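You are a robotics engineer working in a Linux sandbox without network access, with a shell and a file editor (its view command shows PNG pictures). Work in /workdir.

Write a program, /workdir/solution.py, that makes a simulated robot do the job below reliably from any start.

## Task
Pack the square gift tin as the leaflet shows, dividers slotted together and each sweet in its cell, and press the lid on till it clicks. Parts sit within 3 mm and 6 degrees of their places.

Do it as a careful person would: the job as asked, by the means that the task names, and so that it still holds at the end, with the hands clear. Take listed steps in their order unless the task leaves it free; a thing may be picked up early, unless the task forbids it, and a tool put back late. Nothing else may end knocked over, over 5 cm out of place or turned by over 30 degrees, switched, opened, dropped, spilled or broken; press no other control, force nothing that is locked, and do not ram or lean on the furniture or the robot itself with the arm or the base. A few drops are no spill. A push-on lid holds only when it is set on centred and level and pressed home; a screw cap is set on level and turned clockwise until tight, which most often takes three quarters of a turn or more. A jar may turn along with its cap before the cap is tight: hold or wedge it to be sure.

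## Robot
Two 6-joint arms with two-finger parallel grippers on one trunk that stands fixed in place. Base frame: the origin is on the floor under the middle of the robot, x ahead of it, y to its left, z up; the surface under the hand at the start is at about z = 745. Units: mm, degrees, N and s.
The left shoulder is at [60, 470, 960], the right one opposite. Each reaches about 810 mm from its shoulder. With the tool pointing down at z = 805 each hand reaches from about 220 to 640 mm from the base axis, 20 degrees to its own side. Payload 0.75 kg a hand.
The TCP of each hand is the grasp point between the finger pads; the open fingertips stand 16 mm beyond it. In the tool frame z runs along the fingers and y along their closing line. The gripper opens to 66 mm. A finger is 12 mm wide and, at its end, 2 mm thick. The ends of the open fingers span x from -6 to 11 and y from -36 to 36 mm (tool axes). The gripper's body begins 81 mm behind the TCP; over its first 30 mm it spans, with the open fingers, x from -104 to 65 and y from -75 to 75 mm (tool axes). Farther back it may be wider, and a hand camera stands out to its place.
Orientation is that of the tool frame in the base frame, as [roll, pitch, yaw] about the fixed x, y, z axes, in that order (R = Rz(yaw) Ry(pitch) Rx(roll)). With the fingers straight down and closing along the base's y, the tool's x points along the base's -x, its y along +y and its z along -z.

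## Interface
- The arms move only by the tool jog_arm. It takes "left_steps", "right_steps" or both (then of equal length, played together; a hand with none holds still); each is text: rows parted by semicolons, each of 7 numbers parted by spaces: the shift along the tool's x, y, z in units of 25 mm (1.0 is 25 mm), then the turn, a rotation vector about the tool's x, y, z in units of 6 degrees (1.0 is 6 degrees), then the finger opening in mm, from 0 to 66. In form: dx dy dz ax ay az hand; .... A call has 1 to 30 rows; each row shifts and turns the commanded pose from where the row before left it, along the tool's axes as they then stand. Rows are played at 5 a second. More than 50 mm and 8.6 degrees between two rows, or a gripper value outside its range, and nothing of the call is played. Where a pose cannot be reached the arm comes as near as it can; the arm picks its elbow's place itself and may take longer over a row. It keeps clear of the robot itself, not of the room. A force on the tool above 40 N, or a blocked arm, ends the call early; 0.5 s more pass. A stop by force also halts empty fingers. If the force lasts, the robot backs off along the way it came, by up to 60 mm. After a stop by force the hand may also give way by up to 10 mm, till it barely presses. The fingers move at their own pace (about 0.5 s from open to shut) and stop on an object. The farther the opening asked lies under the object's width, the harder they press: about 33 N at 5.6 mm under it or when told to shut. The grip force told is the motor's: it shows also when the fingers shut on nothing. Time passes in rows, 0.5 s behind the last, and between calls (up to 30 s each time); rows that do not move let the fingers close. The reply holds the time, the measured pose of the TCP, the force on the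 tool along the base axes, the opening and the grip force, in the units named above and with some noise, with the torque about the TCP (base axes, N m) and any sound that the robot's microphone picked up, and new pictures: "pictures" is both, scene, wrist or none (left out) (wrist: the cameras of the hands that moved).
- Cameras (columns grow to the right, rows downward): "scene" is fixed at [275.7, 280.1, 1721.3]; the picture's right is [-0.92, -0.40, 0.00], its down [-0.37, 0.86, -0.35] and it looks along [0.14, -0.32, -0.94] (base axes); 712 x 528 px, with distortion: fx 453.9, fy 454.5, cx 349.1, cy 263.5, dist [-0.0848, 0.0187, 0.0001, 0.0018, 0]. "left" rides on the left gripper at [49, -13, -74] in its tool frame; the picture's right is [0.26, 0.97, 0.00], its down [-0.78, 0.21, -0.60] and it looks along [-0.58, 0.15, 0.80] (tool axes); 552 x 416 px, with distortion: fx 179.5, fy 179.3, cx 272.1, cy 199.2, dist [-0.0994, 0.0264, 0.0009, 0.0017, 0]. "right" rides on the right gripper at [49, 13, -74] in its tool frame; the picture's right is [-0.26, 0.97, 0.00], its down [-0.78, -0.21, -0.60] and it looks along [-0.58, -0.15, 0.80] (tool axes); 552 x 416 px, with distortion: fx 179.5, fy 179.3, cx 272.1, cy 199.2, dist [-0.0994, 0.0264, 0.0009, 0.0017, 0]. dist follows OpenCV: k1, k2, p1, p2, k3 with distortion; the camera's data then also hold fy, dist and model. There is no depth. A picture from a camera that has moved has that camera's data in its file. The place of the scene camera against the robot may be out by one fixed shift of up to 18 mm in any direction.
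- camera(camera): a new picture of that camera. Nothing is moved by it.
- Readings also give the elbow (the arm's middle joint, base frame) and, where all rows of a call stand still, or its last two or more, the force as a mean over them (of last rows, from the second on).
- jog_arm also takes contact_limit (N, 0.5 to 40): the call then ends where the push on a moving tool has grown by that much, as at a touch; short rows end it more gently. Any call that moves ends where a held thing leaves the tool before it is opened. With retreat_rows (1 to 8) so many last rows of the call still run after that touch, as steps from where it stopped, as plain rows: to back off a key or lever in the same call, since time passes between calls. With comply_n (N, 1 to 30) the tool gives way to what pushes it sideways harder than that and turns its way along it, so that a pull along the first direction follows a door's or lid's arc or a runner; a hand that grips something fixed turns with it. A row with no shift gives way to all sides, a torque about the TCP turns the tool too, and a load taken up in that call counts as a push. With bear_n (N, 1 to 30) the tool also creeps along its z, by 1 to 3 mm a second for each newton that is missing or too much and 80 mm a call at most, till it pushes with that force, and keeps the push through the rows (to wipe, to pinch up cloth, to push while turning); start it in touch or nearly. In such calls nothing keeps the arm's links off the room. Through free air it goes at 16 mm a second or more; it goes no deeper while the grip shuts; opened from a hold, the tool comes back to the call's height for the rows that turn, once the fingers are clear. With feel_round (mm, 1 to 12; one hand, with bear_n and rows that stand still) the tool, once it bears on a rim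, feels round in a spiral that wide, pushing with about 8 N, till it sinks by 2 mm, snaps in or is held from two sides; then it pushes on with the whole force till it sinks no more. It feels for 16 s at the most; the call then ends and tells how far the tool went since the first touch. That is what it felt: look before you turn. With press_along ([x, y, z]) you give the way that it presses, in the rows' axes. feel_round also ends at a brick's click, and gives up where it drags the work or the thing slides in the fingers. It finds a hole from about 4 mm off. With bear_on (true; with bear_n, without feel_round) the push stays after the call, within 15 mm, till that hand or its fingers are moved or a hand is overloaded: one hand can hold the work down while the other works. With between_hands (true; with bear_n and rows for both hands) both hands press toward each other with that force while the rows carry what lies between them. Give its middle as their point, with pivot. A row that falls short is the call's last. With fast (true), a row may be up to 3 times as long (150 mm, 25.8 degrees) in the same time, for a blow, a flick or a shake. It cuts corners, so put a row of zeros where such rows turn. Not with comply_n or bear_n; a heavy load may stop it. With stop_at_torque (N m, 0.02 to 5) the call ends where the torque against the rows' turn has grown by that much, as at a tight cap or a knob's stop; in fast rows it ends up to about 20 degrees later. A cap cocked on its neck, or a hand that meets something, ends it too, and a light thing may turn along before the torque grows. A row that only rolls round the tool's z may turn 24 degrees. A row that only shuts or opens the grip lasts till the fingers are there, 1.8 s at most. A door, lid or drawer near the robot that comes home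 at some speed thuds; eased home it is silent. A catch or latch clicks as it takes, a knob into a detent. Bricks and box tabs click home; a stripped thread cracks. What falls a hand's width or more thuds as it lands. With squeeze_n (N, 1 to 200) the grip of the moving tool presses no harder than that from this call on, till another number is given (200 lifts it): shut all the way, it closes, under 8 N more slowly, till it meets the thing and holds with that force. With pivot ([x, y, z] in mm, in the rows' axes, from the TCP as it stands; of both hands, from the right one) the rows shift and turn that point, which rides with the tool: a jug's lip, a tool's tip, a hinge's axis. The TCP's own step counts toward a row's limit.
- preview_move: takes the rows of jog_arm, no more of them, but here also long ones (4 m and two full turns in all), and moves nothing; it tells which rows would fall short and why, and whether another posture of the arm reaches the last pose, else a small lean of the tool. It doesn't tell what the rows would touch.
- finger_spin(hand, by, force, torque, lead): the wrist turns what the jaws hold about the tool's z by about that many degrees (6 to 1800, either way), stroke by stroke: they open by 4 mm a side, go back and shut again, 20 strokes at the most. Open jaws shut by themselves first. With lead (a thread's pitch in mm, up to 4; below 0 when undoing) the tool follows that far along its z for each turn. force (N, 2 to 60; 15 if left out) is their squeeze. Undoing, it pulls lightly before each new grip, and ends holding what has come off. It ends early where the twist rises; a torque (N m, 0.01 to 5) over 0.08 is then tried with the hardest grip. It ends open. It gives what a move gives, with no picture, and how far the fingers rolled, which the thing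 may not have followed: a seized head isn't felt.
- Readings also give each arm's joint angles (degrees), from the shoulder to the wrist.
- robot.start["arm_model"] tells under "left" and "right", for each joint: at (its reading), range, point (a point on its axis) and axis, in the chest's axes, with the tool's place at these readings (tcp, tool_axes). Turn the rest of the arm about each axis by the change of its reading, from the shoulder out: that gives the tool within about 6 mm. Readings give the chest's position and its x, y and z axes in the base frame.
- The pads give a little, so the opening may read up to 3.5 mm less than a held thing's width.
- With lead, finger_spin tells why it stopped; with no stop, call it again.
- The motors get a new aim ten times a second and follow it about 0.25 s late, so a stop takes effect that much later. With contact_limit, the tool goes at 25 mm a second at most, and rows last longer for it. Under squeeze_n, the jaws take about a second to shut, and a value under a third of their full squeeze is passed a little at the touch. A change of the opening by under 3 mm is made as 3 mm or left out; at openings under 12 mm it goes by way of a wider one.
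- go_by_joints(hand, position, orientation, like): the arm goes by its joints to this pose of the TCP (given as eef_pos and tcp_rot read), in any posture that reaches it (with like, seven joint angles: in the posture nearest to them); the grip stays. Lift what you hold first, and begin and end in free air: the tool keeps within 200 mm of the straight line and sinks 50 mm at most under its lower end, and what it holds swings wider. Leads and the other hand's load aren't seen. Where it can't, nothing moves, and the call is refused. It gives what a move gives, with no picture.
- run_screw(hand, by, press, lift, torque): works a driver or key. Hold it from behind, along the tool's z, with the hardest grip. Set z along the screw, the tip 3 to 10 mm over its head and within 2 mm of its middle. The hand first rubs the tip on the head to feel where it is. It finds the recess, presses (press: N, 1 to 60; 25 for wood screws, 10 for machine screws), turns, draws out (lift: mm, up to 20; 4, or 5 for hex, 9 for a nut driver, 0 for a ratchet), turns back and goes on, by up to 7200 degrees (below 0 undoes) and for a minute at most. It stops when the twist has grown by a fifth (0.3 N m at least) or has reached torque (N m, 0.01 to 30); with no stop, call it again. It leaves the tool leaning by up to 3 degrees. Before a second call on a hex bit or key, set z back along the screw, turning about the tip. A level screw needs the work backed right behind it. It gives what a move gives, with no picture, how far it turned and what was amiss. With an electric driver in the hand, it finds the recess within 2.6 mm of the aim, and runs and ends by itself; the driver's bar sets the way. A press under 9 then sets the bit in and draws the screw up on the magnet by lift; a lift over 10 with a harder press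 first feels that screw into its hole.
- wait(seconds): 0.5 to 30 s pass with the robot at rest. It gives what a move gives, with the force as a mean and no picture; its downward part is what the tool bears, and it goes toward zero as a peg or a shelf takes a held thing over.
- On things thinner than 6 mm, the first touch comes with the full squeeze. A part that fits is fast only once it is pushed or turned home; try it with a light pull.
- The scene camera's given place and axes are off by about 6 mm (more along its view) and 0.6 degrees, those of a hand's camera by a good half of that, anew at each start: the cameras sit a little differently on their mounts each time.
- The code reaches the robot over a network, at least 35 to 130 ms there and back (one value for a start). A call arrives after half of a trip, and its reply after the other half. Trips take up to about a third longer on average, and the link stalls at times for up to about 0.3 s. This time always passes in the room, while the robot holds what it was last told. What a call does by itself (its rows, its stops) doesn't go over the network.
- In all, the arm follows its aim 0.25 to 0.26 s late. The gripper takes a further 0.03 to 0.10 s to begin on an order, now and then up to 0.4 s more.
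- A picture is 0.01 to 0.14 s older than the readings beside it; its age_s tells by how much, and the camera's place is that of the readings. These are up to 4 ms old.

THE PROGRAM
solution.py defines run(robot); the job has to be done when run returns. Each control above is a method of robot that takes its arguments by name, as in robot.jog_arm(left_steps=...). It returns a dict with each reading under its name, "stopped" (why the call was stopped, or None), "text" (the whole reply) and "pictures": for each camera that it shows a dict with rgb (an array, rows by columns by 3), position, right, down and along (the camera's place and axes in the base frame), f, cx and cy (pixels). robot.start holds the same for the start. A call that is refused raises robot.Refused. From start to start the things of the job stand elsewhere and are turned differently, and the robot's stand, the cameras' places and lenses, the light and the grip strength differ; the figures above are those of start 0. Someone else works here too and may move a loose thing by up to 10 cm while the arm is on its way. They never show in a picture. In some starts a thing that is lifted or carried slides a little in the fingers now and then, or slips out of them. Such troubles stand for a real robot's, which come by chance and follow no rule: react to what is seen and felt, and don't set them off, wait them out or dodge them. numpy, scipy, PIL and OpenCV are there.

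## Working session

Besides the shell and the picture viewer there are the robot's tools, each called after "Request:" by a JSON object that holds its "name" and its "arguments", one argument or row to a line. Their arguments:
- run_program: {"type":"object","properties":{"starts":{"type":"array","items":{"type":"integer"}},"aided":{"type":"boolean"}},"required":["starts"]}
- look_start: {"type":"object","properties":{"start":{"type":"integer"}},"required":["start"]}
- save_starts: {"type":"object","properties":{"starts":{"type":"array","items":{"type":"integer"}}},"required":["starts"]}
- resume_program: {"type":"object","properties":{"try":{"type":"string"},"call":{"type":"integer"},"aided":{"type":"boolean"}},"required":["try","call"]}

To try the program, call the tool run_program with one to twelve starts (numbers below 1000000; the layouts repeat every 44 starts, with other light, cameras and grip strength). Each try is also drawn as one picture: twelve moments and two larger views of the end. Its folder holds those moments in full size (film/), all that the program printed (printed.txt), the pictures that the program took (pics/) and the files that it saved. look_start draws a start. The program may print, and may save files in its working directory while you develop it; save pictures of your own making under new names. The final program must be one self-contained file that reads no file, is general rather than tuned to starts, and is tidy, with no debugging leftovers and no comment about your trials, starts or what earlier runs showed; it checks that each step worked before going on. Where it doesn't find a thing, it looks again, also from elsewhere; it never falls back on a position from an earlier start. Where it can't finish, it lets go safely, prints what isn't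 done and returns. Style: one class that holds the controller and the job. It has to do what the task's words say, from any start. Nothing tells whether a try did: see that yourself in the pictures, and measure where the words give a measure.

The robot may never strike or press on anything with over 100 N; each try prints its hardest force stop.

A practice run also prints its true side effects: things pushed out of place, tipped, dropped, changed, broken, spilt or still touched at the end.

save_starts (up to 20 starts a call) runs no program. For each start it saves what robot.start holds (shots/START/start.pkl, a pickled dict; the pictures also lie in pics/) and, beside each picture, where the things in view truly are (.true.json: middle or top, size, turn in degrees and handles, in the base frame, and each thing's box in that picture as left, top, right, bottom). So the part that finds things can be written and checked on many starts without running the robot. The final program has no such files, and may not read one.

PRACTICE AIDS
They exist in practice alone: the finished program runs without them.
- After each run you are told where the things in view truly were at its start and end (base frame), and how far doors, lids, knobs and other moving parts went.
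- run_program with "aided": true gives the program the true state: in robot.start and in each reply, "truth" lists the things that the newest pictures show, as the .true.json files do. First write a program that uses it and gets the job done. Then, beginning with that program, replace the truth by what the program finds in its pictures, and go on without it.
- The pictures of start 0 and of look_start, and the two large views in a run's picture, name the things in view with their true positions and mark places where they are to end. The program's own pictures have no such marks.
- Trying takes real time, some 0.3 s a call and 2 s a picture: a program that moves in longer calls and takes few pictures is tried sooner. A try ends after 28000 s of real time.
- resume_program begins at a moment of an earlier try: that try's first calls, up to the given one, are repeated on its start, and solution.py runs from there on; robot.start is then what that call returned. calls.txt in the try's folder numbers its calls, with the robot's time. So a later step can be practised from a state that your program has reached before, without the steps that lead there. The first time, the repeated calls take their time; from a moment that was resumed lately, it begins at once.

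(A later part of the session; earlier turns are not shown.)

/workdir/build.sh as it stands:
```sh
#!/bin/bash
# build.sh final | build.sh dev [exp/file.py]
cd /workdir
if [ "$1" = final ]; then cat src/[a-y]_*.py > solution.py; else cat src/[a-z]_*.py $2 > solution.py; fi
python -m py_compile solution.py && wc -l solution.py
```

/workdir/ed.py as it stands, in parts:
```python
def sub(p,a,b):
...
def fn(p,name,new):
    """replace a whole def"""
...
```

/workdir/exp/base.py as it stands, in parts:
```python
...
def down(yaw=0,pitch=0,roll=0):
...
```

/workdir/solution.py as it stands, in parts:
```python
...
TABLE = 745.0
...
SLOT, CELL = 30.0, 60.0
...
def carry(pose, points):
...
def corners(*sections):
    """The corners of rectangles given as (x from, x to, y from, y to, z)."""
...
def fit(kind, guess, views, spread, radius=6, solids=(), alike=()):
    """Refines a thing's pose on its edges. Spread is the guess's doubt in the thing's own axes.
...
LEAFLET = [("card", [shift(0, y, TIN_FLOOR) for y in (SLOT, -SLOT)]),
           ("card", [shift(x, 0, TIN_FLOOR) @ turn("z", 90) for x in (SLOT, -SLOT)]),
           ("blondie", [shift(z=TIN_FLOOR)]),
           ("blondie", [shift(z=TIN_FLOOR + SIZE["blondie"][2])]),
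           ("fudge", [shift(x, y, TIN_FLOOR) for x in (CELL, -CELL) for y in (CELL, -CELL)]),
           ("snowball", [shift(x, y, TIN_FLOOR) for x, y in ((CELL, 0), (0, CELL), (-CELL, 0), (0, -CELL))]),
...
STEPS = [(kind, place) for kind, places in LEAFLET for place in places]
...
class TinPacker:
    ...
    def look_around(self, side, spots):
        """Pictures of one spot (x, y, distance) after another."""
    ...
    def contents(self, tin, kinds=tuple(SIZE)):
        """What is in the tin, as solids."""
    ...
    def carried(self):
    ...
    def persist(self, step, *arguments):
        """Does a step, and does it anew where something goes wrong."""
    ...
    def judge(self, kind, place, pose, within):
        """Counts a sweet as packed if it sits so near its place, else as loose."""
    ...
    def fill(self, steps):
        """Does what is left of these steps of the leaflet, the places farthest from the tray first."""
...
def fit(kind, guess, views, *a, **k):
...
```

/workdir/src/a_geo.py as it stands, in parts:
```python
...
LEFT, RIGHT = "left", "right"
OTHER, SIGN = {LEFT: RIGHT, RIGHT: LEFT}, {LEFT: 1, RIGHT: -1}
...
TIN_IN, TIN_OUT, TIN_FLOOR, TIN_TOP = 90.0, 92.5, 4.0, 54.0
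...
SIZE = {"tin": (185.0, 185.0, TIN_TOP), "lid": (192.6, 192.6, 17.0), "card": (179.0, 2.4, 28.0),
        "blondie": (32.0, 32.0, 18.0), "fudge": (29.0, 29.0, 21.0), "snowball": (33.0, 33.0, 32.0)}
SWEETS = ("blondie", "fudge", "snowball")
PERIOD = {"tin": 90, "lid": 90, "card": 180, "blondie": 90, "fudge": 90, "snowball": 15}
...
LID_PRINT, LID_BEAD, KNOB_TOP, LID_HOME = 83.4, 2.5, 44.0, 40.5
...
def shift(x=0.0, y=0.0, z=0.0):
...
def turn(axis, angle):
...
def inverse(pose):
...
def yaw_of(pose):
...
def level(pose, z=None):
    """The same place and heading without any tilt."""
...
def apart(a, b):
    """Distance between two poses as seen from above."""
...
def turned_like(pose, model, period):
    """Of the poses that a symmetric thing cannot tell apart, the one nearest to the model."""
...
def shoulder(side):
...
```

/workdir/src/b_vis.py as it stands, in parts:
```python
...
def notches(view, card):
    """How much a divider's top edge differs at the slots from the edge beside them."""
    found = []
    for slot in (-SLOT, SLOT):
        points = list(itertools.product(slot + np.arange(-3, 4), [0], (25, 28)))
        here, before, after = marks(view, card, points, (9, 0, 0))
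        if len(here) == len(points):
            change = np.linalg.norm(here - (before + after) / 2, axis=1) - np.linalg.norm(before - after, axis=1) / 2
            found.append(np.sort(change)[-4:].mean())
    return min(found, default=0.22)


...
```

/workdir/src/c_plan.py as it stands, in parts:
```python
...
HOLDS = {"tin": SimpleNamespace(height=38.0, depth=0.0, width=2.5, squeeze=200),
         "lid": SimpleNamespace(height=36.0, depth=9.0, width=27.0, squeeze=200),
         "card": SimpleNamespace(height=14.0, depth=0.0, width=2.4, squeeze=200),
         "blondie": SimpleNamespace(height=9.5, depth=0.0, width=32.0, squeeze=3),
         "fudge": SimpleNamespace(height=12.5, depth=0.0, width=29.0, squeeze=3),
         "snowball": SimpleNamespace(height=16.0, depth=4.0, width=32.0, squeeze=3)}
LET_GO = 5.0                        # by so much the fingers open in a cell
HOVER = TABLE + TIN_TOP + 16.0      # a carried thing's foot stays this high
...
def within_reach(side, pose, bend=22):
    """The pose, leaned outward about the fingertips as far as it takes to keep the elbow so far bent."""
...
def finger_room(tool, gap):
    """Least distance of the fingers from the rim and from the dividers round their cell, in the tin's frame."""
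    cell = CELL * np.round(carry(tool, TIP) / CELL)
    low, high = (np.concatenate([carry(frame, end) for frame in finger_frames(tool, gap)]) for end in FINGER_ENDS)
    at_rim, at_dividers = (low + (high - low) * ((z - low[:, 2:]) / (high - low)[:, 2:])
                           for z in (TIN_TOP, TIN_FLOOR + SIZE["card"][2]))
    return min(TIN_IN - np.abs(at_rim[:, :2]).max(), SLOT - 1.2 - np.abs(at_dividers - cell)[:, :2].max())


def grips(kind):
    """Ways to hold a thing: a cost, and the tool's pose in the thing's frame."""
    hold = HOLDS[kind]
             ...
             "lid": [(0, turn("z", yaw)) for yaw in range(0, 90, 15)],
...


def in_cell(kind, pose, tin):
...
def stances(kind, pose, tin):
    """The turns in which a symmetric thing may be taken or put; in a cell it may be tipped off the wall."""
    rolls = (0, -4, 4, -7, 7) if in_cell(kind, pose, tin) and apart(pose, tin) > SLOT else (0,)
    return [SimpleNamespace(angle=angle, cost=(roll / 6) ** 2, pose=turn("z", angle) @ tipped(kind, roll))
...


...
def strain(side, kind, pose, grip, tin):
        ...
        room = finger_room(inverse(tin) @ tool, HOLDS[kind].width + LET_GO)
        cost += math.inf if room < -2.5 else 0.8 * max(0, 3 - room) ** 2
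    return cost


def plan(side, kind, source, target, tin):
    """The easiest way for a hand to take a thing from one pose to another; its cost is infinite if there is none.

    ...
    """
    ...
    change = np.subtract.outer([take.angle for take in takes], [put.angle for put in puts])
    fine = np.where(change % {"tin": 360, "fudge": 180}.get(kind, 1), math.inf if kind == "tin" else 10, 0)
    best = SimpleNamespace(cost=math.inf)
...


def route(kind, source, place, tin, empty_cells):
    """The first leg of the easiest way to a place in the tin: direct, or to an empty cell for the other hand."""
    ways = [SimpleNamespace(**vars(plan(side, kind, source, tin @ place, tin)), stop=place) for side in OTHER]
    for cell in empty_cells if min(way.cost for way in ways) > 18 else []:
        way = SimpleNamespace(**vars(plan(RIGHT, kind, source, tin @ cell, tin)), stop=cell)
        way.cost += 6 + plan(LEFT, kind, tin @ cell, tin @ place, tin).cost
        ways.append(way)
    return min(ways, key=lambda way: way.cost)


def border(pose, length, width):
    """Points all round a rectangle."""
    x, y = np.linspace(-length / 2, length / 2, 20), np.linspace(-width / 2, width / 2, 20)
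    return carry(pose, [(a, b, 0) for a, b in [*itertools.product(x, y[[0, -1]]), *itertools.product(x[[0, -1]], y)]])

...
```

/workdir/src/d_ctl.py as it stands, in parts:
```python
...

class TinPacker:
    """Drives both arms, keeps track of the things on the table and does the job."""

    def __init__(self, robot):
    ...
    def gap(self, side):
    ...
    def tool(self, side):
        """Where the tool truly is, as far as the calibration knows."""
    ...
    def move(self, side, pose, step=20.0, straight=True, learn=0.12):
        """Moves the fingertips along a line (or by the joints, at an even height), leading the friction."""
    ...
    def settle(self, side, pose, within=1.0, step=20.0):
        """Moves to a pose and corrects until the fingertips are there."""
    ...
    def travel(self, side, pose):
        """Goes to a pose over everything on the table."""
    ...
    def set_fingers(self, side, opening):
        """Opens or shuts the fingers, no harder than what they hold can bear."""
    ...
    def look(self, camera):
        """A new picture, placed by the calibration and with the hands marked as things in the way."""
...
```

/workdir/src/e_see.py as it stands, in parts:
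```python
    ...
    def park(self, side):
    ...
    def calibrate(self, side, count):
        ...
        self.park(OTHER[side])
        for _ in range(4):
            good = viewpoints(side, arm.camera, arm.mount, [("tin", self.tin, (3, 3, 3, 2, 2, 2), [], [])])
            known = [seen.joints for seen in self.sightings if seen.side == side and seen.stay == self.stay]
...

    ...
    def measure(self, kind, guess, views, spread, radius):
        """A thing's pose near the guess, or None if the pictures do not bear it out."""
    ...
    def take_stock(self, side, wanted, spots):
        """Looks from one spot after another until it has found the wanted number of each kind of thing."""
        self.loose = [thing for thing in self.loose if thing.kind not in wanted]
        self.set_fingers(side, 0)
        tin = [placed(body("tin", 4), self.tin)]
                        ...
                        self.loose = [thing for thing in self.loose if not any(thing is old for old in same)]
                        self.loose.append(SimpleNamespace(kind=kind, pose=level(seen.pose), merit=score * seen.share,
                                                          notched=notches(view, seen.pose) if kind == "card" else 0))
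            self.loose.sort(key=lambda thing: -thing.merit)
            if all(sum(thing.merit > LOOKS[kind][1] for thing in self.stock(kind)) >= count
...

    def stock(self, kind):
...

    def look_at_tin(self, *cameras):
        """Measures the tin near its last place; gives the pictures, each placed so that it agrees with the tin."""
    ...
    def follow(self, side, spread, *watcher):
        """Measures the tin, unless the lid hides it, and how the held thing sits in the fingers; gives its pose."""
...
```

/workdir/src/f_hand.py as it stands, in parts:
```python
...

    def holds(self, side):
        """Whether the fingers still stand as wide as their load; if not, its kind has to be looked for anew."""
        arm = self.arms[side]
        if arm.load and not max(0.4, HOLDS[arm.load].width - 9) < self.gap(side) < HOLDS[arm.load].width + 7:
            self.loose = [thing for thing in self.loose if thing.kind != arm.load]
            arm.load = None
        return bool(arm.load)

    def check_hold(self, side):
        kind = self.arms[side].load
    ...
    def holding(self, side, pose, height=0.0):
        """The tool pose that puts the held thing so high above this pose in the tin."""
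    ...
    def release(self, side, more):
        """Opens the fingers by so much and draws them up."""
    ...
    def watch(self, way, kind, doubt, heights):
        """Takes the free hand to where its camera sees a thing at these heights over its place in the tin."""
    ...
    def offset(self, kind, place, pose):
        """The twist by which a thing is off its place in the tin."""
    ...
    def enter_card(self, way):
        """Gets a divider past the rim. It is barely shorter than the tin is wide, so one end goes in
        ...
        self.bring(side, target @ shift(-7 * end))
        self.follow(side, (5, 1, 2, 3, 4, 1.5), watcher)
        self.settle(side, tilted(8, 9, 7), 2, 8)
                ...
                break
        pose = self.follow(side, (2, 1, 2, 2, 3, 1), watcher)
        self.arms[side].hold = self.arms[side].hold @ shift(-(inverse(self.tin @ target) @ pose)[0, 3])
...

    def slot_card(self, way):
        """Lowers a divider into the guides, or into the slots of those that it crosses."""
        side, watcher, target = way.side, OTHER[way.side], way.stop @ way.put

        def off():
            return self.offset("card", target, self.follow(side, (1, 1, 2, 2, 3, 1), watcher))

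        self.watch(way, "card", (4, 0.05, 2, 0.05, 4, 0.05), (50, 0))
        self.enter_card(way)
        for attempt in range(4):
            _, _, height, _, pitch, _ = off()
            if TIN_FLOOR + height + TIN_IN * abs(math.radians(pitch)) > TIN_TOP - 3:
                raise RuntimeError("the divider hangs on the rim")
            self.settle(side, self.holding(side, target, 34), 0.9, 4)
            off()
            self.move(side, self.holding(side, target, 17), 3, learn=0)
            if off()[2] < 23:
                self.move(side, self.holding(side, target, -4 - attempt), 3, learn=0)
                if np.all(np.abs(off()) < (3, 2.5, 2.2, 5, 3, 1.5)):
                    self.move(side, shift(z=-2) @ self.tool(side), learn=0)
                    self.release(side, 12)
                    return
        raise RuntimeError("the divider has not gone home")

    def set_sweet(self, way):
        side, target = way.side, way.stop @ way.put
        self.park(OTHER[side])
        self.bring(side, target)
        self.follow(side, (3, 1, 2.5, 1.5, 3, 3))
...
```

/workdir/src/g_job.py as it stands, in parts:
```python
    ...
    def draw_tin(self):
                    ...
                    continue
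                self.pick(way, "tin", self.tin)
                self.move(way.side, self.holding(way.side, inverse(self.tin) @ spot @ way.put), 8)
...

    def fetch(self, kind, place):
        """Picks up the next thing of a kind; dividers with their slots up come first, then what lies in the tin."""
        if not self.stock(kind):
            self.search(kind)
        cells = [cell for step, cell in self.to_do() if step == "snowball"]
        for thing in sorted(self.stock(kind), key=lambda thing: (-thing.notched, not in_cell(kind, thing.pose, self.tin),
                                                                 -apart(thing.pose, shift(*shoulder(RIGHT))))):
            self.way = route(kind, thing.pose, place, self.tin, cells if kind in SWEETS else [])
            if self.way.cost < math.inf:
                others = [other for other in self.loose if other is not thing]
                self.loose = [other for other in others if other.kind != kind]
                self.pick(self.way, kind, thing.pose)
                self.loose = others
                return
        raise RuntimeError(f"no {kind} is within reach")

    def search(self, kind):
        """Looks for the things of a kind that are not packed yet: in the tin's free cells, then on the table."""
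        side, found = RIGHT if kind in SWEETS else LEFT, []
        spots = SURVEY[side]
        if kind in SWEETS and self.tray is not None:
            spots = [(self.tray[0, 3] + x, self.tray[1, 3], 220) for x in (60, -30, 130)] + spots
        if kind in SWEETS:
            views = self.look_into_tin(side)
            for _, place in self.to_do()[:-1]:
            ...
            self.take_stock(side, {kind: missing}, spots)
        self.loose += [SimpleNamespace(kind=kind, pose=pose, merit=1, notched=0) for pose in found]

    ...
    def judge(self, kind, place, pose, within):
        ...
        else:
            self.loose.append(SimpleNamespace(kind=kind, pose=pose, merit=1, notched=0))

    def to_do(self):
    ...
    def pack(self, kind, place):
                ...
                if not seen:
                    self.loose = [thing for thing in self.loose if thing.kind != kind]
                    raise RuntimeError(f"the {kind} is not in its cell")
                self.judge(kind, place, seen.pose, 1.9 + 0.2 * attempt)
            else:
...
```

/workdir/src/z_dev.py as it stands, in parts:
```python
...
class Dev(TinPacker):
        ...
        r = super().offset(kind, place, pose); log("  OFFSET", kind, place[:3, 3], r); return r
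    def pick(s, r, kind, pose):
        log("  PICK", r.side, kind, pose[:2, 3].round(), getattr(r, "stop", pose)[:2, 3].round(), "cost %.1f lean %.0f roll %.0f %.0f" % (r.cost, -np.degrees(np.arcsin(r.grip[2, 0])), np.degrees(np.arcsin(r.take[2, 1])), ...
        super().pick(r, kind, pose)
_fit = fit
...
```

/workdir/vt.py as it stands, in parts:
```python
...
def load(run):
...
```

```bash
cd /workdir && cp -r src /tmp/src_021 && cat > /tmp/e.py <<'E'
from ed import *
sub('b_vis','min(found, default=0.22)','min(found, default=0.0)')
sub('c_plan','"fudge": SimpleNamespace(height=12.5,','"fudge": SimpleNamespace(height=13.0,')
sub('c_plan','LET_GO = 5.0 ','LET_GO = 4.0 ')
sub('c_plan','''    """Least distance of the fingers from the rim and from the dividers round their cell, in the tin's frame."""''',
'''    """Least distance of the fingers from the rim and from the dividers, which give a little; in the tin's frame."""''')
sub('c_plan','SLOT - 1.2 - np.abs(at_dividers','SLOT - np.abs(at_dividers')
sub('c_plan','(0, -4, 4, -7, 7)','(0, -3, 3, -6, 6)')
sub('c_plan','0.8 * max(0, 3 - room) ** 2','0.6 * max(0, 4 - room) ** 2')
sub('c_plan','if kind == "tin" else 10, 0)','if kind == "tin" else 40, 0)')
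fn('c_plan','route','''
def route(kind, source, place, tin, empty_cells):
    """The first leg of the easiest way to a place in the tin: direct, or to an empty cell for a new grip."""
    def leg(side, start, stop):
        return SimpleNamespace(**vars(plan(side, kind, start, tin @ stop, tin)), stop=stop)

    ways = [leg(side, source, place) for side in OTHER]
    if kind in SWEETS and min(way.cost for way in ways) > 18:
        for cell, angle in itertools.product(empty_cells, (0, 90) if kind == "fudge" else (0,)):
            way = leg(RIGHT, source, cell @ turn("z", angle))
            way.cost += 6 + min(leg(side, tin @ way.stop, place).cost for side in OTHER)
            ways.append(way)
    return min(ways, key=lambda way: way.cost)
''')
sub('d_ctl','''

class TinPacker:''','''

def loose_thing(kind, pose, merit=1.0, notched=0.0):
    """A thing that is still to be moved: how well it was seen and, of a divider, how clearly its slots face up."""
    return SimpleNamespace(kind=kind, pose=pose, merit=merit, notched=notched, inspected=False)


class TinPacker:''')
sub('e_see','''        self.loose = [thing for thing in self.loose if thing.kind not in wanted]
''','''        self.forget(*wanted)
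''')
sub('e_see','''                        self.loose.append(SimpleNamespace(kind=kind, pose=level(seen.pose), merit=score * seen.share,
                                                          notched=notches(view, seen.pose) if kind == "card" else 0))
''','''                        notched = notches(view, seen.pose) if kind == "card" else 0.0
                        self.loose.append(loose_thing(kind, level(seen.pose), score * seen.share, notched))
''')
sub('e_see','''    def look_at_tin(''','''    def forget(self, *kinds):
        """Has the things of these kinds looked for anew."""
        self.loose = [thing for thing in self.loose if thing.kind not in kinds]

    def look_at_tin(''')
fn('e_see','confirm','''
    def confirm(self, side, thing):
        """Measures a loose thing from close by."""
        if thing.kind == "tin":
            self.look_at_tin(side)
            thing.pose = self.tin
            return
        view = self.look(side)
        seen = self.measure(thing.kind, thing.pose, [view], (4, 4, 0.5, 0.2, 0.2, 3), 14)
        if not seen:
            self.forget(thing.kind)
            raise RuntimeError(f"the {thing.kind} is not where it was")
        thing.pose, thing.inspected = level(seen.pose), True
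        if thing.kind == "card":
            thing.notched = max(thing.notched, notches(view, seen.pose))
''')
fn('f_hand','holds','''
    def holds(self, side):
        """Whether the fingers still stand as wide as their load."""
        arm = self.arms[side]
        if arm.load and not max(0.4, HOLDS[arm.load].width - 9) < self.gap(side) < HOLDS[arm.load].width + 7:
            self.forget(arm.load)
            arm.load = None
        return bool(arm.load)
''')
fn('f_hand','pick','''
    def hover(self, way, thing):
        """Takes the open hand over a thing and looks at it."""
        height = cover(thing.kind) + (55 if thing.kind == "card" else 36)
        self.park(OTHER[way.side])
        self.set_fingers(way.side, 48)
        self.travel(way.side, within_reach(way.side, shift(z=height) @ thing.pose @ way.take @ way.grip))
        self.confirm(way.side, thing)

    def pick(self, way, thing):
        """Grips a thing, looking at it again on the way down."""
        side, arm, kind, planned = way.side, self.arms[way.side], thing.kind, thing.pose

        def source():
            return turned_like(thing.pose, planned, PERIOD[kind]) @ way.take

        self.hover(way, thing)
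        self.set_fingers(side, HOLDS[kind].width + (6 if in_cell(kind, thing.pose, self.tin) else 16))
        self.settle(side, shift(z=cover(kind) + 7) @ source() @ way.grip, 1.5)
        self.confirm(side, thing)
        self.settle(side, source() @ way.grip, 1.0, 10)
        self.loose = [other for other in self.loose if other is not thing]
        arm.load, arm.source = kind, source()
        self.set_fingers(side, 0)
        arm.hold = inverse(way.grip)        # the fingers centre and straighten what they shut on
        arm.hold[::2, 3] = (inverse(self.tool(side)) @ arm.source)[::2, 3]
        self.check_hold(side)
''')
sub('c_plan','''def grips(kind):''','''def cover(kind):
    """How far the fingertips reach down over a thing that they hold."""
    return (KNOB_TOP if kind == "lid" else SIZE[kind][2]) - HOLDS[kind].height + HOLDS[kind].depth


def grips(kind):''')
sub('f_hand','(5, 1, 2, 3, 4, 1.5)','(5, 0.4, 2.5, 0.1, 4, 0.3)')
sub('f_hand','(2, 1, 2, 2, 3, 1)','(2, 0.3, 2, 0.1, 3, 0.3)')
fn('f_hand','slot_card','''
    def slot_card(self, way):
        """Lowers a divider into the guides, or into the slots of those that it crosses."""
        side, watcher, target = way.side, OTHER[way.side], way.stop @ way.put

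        def off():
            return self.offset("card", target, self.follow(side, (1, 0.3, 2, 0.1, 3, 0.3), watcher))

        self.watch(way, "card", (4, 0.05, 2, 0.05, 4, 0.05), (50, 0))
        self.enter_card(way)
        push = 4
        for _ in range(8):
            error = off()
            if np.all(np.abs(error) < (3, 2.5, 2.2, 5, 3, 1.5)):
                self.move(side, shift(z=-2) @ self.tool(side), learn=0)
                self.release(side, 12)
                return
            if TIN_FLOOR + error[2] + TIN_IN * abs(math.radians(error[4])) > TIN_TOP - 3:
                raise RuntimeError("the divider hangs on the rim")
            if error[2] > 23:
                self.settle(side, self.holding(side, target, 34), 0.9, 4)
                off()
                self.move(side, self.holding(side, target, 17), 3, learn=0)
            else:
                self.move(side, self.holding(side, target, -push), 3, learn=0)
                push = min(push + 6, 22)
        raise RuntimeError("the divider has not gone home")
''')
sub('f_hand','''        for _ in range(4):
            self.move(side, shift(z=-2) @ seat, 3, learn=0)''','''        for push in (2, 4, 8, 12):
            self.move(side, shift(z=-push) @ seat, 3, learn=0)''')
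sub('g_job','self.pick(way, "tin", self.tin)','self.pick(way, loose_thing("tin", self.tin))')
fn('g_job','fetch','''
    def fetch(self, kind, place):
        """Picks up the next thing of a kind: dividers with their slots up first, then what lies in the tin."""
        def way_for(thing):
            return route(kind, thing.pose, place, self.tin, [cell for step, cell in self.to_do() if step == "snowball"])

        def rank(thing):
            return -thing.notched, not in_cell(kind, thing.pose, self.tin), -apart(thing.pose, shift(*shoulder(RIGHT)))

        if not self.stock(kind):
            self.search(kind)
        for thing in self.stock(kind):
            if kind in ("card", "fudge") and not thing.inspected:       # slots and pecans show only from close by
                way = way_for(thing)
                if way.cost < math.inf:
                    self.hover(way, thing)
        for thing in sorted(self.stock(kind), key=rank):
            self.way = way_for(thing)
            if self.way.cost < math.inf and (thing.notched > 0.15 or len(self.packed) >= 2):
                self.pick(self.way, thing)
                return
        self.forget(kind)
        raise RuntimeError(f"no fitting {kind} is within reach")
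''')
sub('g_job','SimpleNamespace(kind=kind, pose=pose, merit=1, notched=0) for pose','loose_thing(kind, pose) for pose')
sub('g_job','self.loose.append(SimpleNamespace(kind=kind, pose=pose, merit=1, notched=0))','self.loose.append(loose_thing(kind, pose))')
sub('g_job','''                    self.loose = [thing for thing in self.loose if thing.kind != kind]
''','''                    self.forget(kind)
''')
sub('g_job','1.9 + 0.2 * attempt','(1.3 if kind == "blondie" else 1.7) + 0.2 * attempt')
sub('z_dev','''    def pick(s, r, kind, pose):
''','''    def pick(s, r, thing):
        kind, pose = thing.kind, thing.pose
''')
sub('z_dev','''yaw_of(r.put @ inverse(r.take))))
        super().pick(r, kind, pose)''','''yaw_of(r.put @ inverse(r.take))), "notch %.2f" % thing.notched)
        super().pick(r, thing)''')
E
PYTHONPATH=.:$PYTHONPATH python /tmp/e.py && ./build.sh dev; for r in 021_start11 021_start5 021_start18 021_start15; do echo $r; grep -E "OFFSET (fudge|snow|blon)" runs/$r/log.txt | sed -E 's/  +/ /g' | tail -8; done
```

```text
1675 solution.py
021_start11
 OFFSET fudge [60. 60. 4.] [ 0.68 -0.84 -0.16 0.08 -0.02 3.34]
 OFFSET fudge [ 60. -60. 4.] [-1.01 -0.12 -0.12 -0.01 -0.03 -0.7 ]
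 OFFSET fudge [-60. 60. 4.] [-0.91 2.15 -0.02 0.09 0.07 0.25]
 OFFSET fudge [-60. -60. 4.] [-0.63 0.09 -0.15 -0.02 0.09 -1.85]
 OFFSET snowball [60. 0. 4.] [-0.71 0.24 -0.03 -0. -0. 0. ]
 OFFSET snowball [ 0. 60. 4.] [ 1.31 0.82 -0.08 -0.03 0.01 -0. ]
 OFFSET snowball [-60. 0. 4.] [-1.03 -0.31 -0.04 -0. -0.01 0. ]
 OFFSET snowball [ 0. -60. 4.] [ 0.47 0.17 -0.05 -0.02 -0. -0. ]
021_start5
 OFFSET fudge [ 60. -60. 4.] [ 1.68 -0.72 -0.12 0.02 -0.08 1.01]
 OFFSET fudge [-60. 60. 4.] [ 0.01 0.87 -0.13 0.09 -0.02 0.46]
 OFFSET fudge [-60. -60. 4.] [-0.46 2.49 -0.13 0.01 0.01 0.77]
 OFFSET snowball [60. 0. 4.] [ 0.26 -0.85 -0.09 0.02 0.02 -0. ]
 OFFSET snowball [ 0. 60. 4.] [-0.99 -1.41 -0.1 -0.01 -0.03 -0. ]
 OFFSET snowball [-60. 0. 4.] [-0.07 -0.94 -0.04 -0.01 0.01 -0. ]
 OFFSET snowball [ 0. -60. 4.] [-2.41 1.22 -0.05 -0.03 0.01 0. ]
 OFFSET snowball [ 0. -60. 4.] [ 0.74 -1.01 0.01 0.04 0.03 -0.05]
021_start18
 OFFSET fudge [60. 60. 4.] [-0.57 0.17 -0.05 -0.03 0. -0.61]
 OFFSET fudge [ 60. -60. 4.] [-1. -1.65 -0.14 0.03 0.04 -0.62]
 OFFSET fudge [-60. 60. 4.] [-1.29 0.34 -0.14 -0.05 -0.03 0.13]
 OFFSET fudge [-60. -60. 4.] [ 0.77 -1.94 -0.03 -0.06 0.02 0.88]
 OFFSET snowball [60. 0. 4.] [-1.31 1.61 -0.05 0.01 -0.05 0. ]
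 OFFSET snowball [ 0. 60. 4.] [-0.1 1.01 -0.02 0.04 -0.03 0. ]
 OFFSET snowball [-60. 0. 4.] [ 0.48 1.28 -0.07 -0.02 -0.01 0. ]
 OFFSET snowball [ 0. -60. 4.] [ 1.11 1. -0.05 0. 0.01 -0. ]
021_start15
 OFFSET fudge [60. 60. 4.] [ 0.72 -0.21 -0.03 -0.02 0.02 0.18]
 OFFSET fudge [ 60. -60. 4.] [ 0.41 1.05 -0.1 0.07 -0.07 0.54]
 OFFSET fudge [-60. 60. 4.] [ 0.92 0.52 -0.13 0.07 -0.01 -0.85]
 OFFSET fudge [-60. -60. 4.] [-0.37 1.21 -0.1 0.01 -0.01 0.43]
 OFFSET snowball [60. 0. 4.] [ 0.28 -0.04 -0.13 0.01 0.04 0. ]
 OFFSET snowball [ 0. 60. 4.] [ 0.55 -0.35 -0.04 -0. 0.01 -0. ]
 OFFSET snowball [-60. 0. 4.] [-1.24 -0.67 -0.04 -0. 0.04 -0. ]
 OFFSET snowball [ 0. -60. 4.] [-0.34 -1.07 -0.04 -0.02 0.01 0. ]
```

```bash
cd /workdir && cat > /tmp/e.py <<'E'
from ed import *
fn('e_see','look_at_tin','''
    def measure_tin(self, views):
        """Measures the tin near its last place; gives the pictures, each placed so that it agrees with the tin."""
        solids = self.contents(self.tin) + self.carried()
        seen = views and fit("tin", level(self.tin, TABLE), views, (4, 4, 0.4, 0.15, 0.15, 2), 15, solids)
        if not seen or seen.count < 30 or seen.share < 0.62:
            self.tin_lost = True
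            raise RuntimeError("the tin is not where it was")
        self.tin = seen.pose
        for view in views if len(views) > 1 else []:
            alone = fit("tin", self.tin, [view], (0.7, 0.7, 0.5, 0.2, 0.2, 0.2), 4, solids)
            view.pose = self.tin @ inverse(alone.pose) @ view.pose
        return views

    def look_at_tin(self, *cameras):
        return self.measure_tin([self.look(camera) for camera in cameras])

    def look_into_tin(self, side):
        """Pictures of the tin from over each crossing of the dividers."""
        self.set_fingers(side, 48)
        spots = [(x, y, 210) for x, y, _ in carry(self.tin, corners((-SLOT, SLOT, -SLOT, SLOT, 0)))]
        return self.measure_tin(list(self.look_around(side, spots)))
''')
fn('g_job','look_into_tin','')
fn('g_job','review','''
    def review(self, within):
        """Looks whether the sweets still sit so near their places, before the lid hides them."""
        views = self.look_into_tin(RIGHT)
        for kind, place in STEPS[5:-1]:
            self.packed = [entry for entry in self.packed if not np.allclose(entry[1], place)]
            seen = self.measure(kind, self.tin @ place, views, (3, 3, 0.3, 0.3, 0.3, 4), 14)
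            self.judge(kind, place, seen.pose if seen else self.tin @ place, within)
''')
fn('g_job','finish','''
    def finish(self):
        for within in (2.1, 2.3, 2.6):
            if len(self.to_do()) > 1:
                self.fill(LEAFLET[:-1])
                self.persist(self.review, within)
        self.fill(LEAFLET)
''')
E
PYTHONPATH=.:$PYTHONPATH python /tmp/e.py && ./build.sh dev; cat t12.py; python -m pyflakes solution.py 2>&1 | head
```

```text
1676 solution.py
from vt import *
exec(open('src/c_plan.py').read()); exec(open('src/d_ctl.py').read().split('class ')[0])
S=pickle.load(open('runs/015_start0/snap230.pkl','rb')); arms=S['arms']
for s in map(int,sys.argv[1:]):
    T=truth(s); tin=T['tin'][0]; pts=[border(T['lid'][0],194,194)]+[border(c,182,24) for c in T['card']]
    sw=[p[:2,3] for k in('fudge','blondie','snowball') for p in T.get(k,[])]
    m,sz,a=cv2.minAreaRect(np.float32(sw)); pts.append(border(shift(*m,TABLE)@turn('z',a),sz[0]+82,sz[1]+82)); pts=np.concatenate(pts)
    edge=np.r_[pts,border(tin,186,186)][:,0].min()-5
    tin=next(tin_spots(tin,pts,edge)); o='%d (%d,%d,%d)'%(s,*tin[:2,3],wrap(yaw_of(tin),180)); alike=[]
    for (k,place),src in zip(STEPS[:4],T['card']):
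        way=route('card',src,place,tin,[]); t=time.time()
        if way.cost==math.inf: o+=' UNREACH'; continue
        walls=[placed(w,tin) for w in TIN_WALLS]; things=[]
        for h in (50,0):
            p=shift(z=h)@tin@place@way.put; hand=gripper(p@way.grip,2)
            things.append(('card',p,(4,.05,2,.05,4,.05),hand+walls,alike))
        things.append(('tin',tin,(3,3,.3,.1,.1,2),hand+alike,[]))
        w=OTHER[way.side]; a=arms[w]; P=viewpoints(w,a.camera,a.mount,things,np.concatenate([carry(shift(z=h)@p@turn('y',b),np.r_[carry(way.grip,HAND),corners((-90,90,-1,1,28))]) for h in (0,70) for b in (-5,5)]))
        if not P: o+=' NONE'; continue
        e=carry(inverse(p),(P[0]@a.mount)[:3,3]); o+=' | %s %d az%.0f el%.0f d%.0f'%(way.side[0],len(P),np.degrees(np.arctan2(abs(e[1]),abs(e[0]))),np.degrees(np.arctan2(e[2]-50,np.hypot(*e[:2]))),np.linalg.norm(e-(0,0,50)))
        v=SimpleNamespace(**{**vars(a.camera),'pose':P[0]@a.mount,'hands':gripper(P[0],0)})
        for k,p,d,so,al in things[:2]:
            M=np.concatenate([np.zeros((1,6))]+[x.motion for x in visible_edges(v,k,p,so,al)]); C=inverse(M.T@M+np.diag(1/np.square((4,.7,2,2,4,.4))))
            o+=' n%d %s'%(len(M),np.sqrt(np.diag(C))[[0,2,4]].round(1))
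        alike=alike+[placed(body('card',1.5),tin@place)]
    print(o,'%.1fs'%(time.time()-t),flush=True)
python3.13: No module named pyflakes
```

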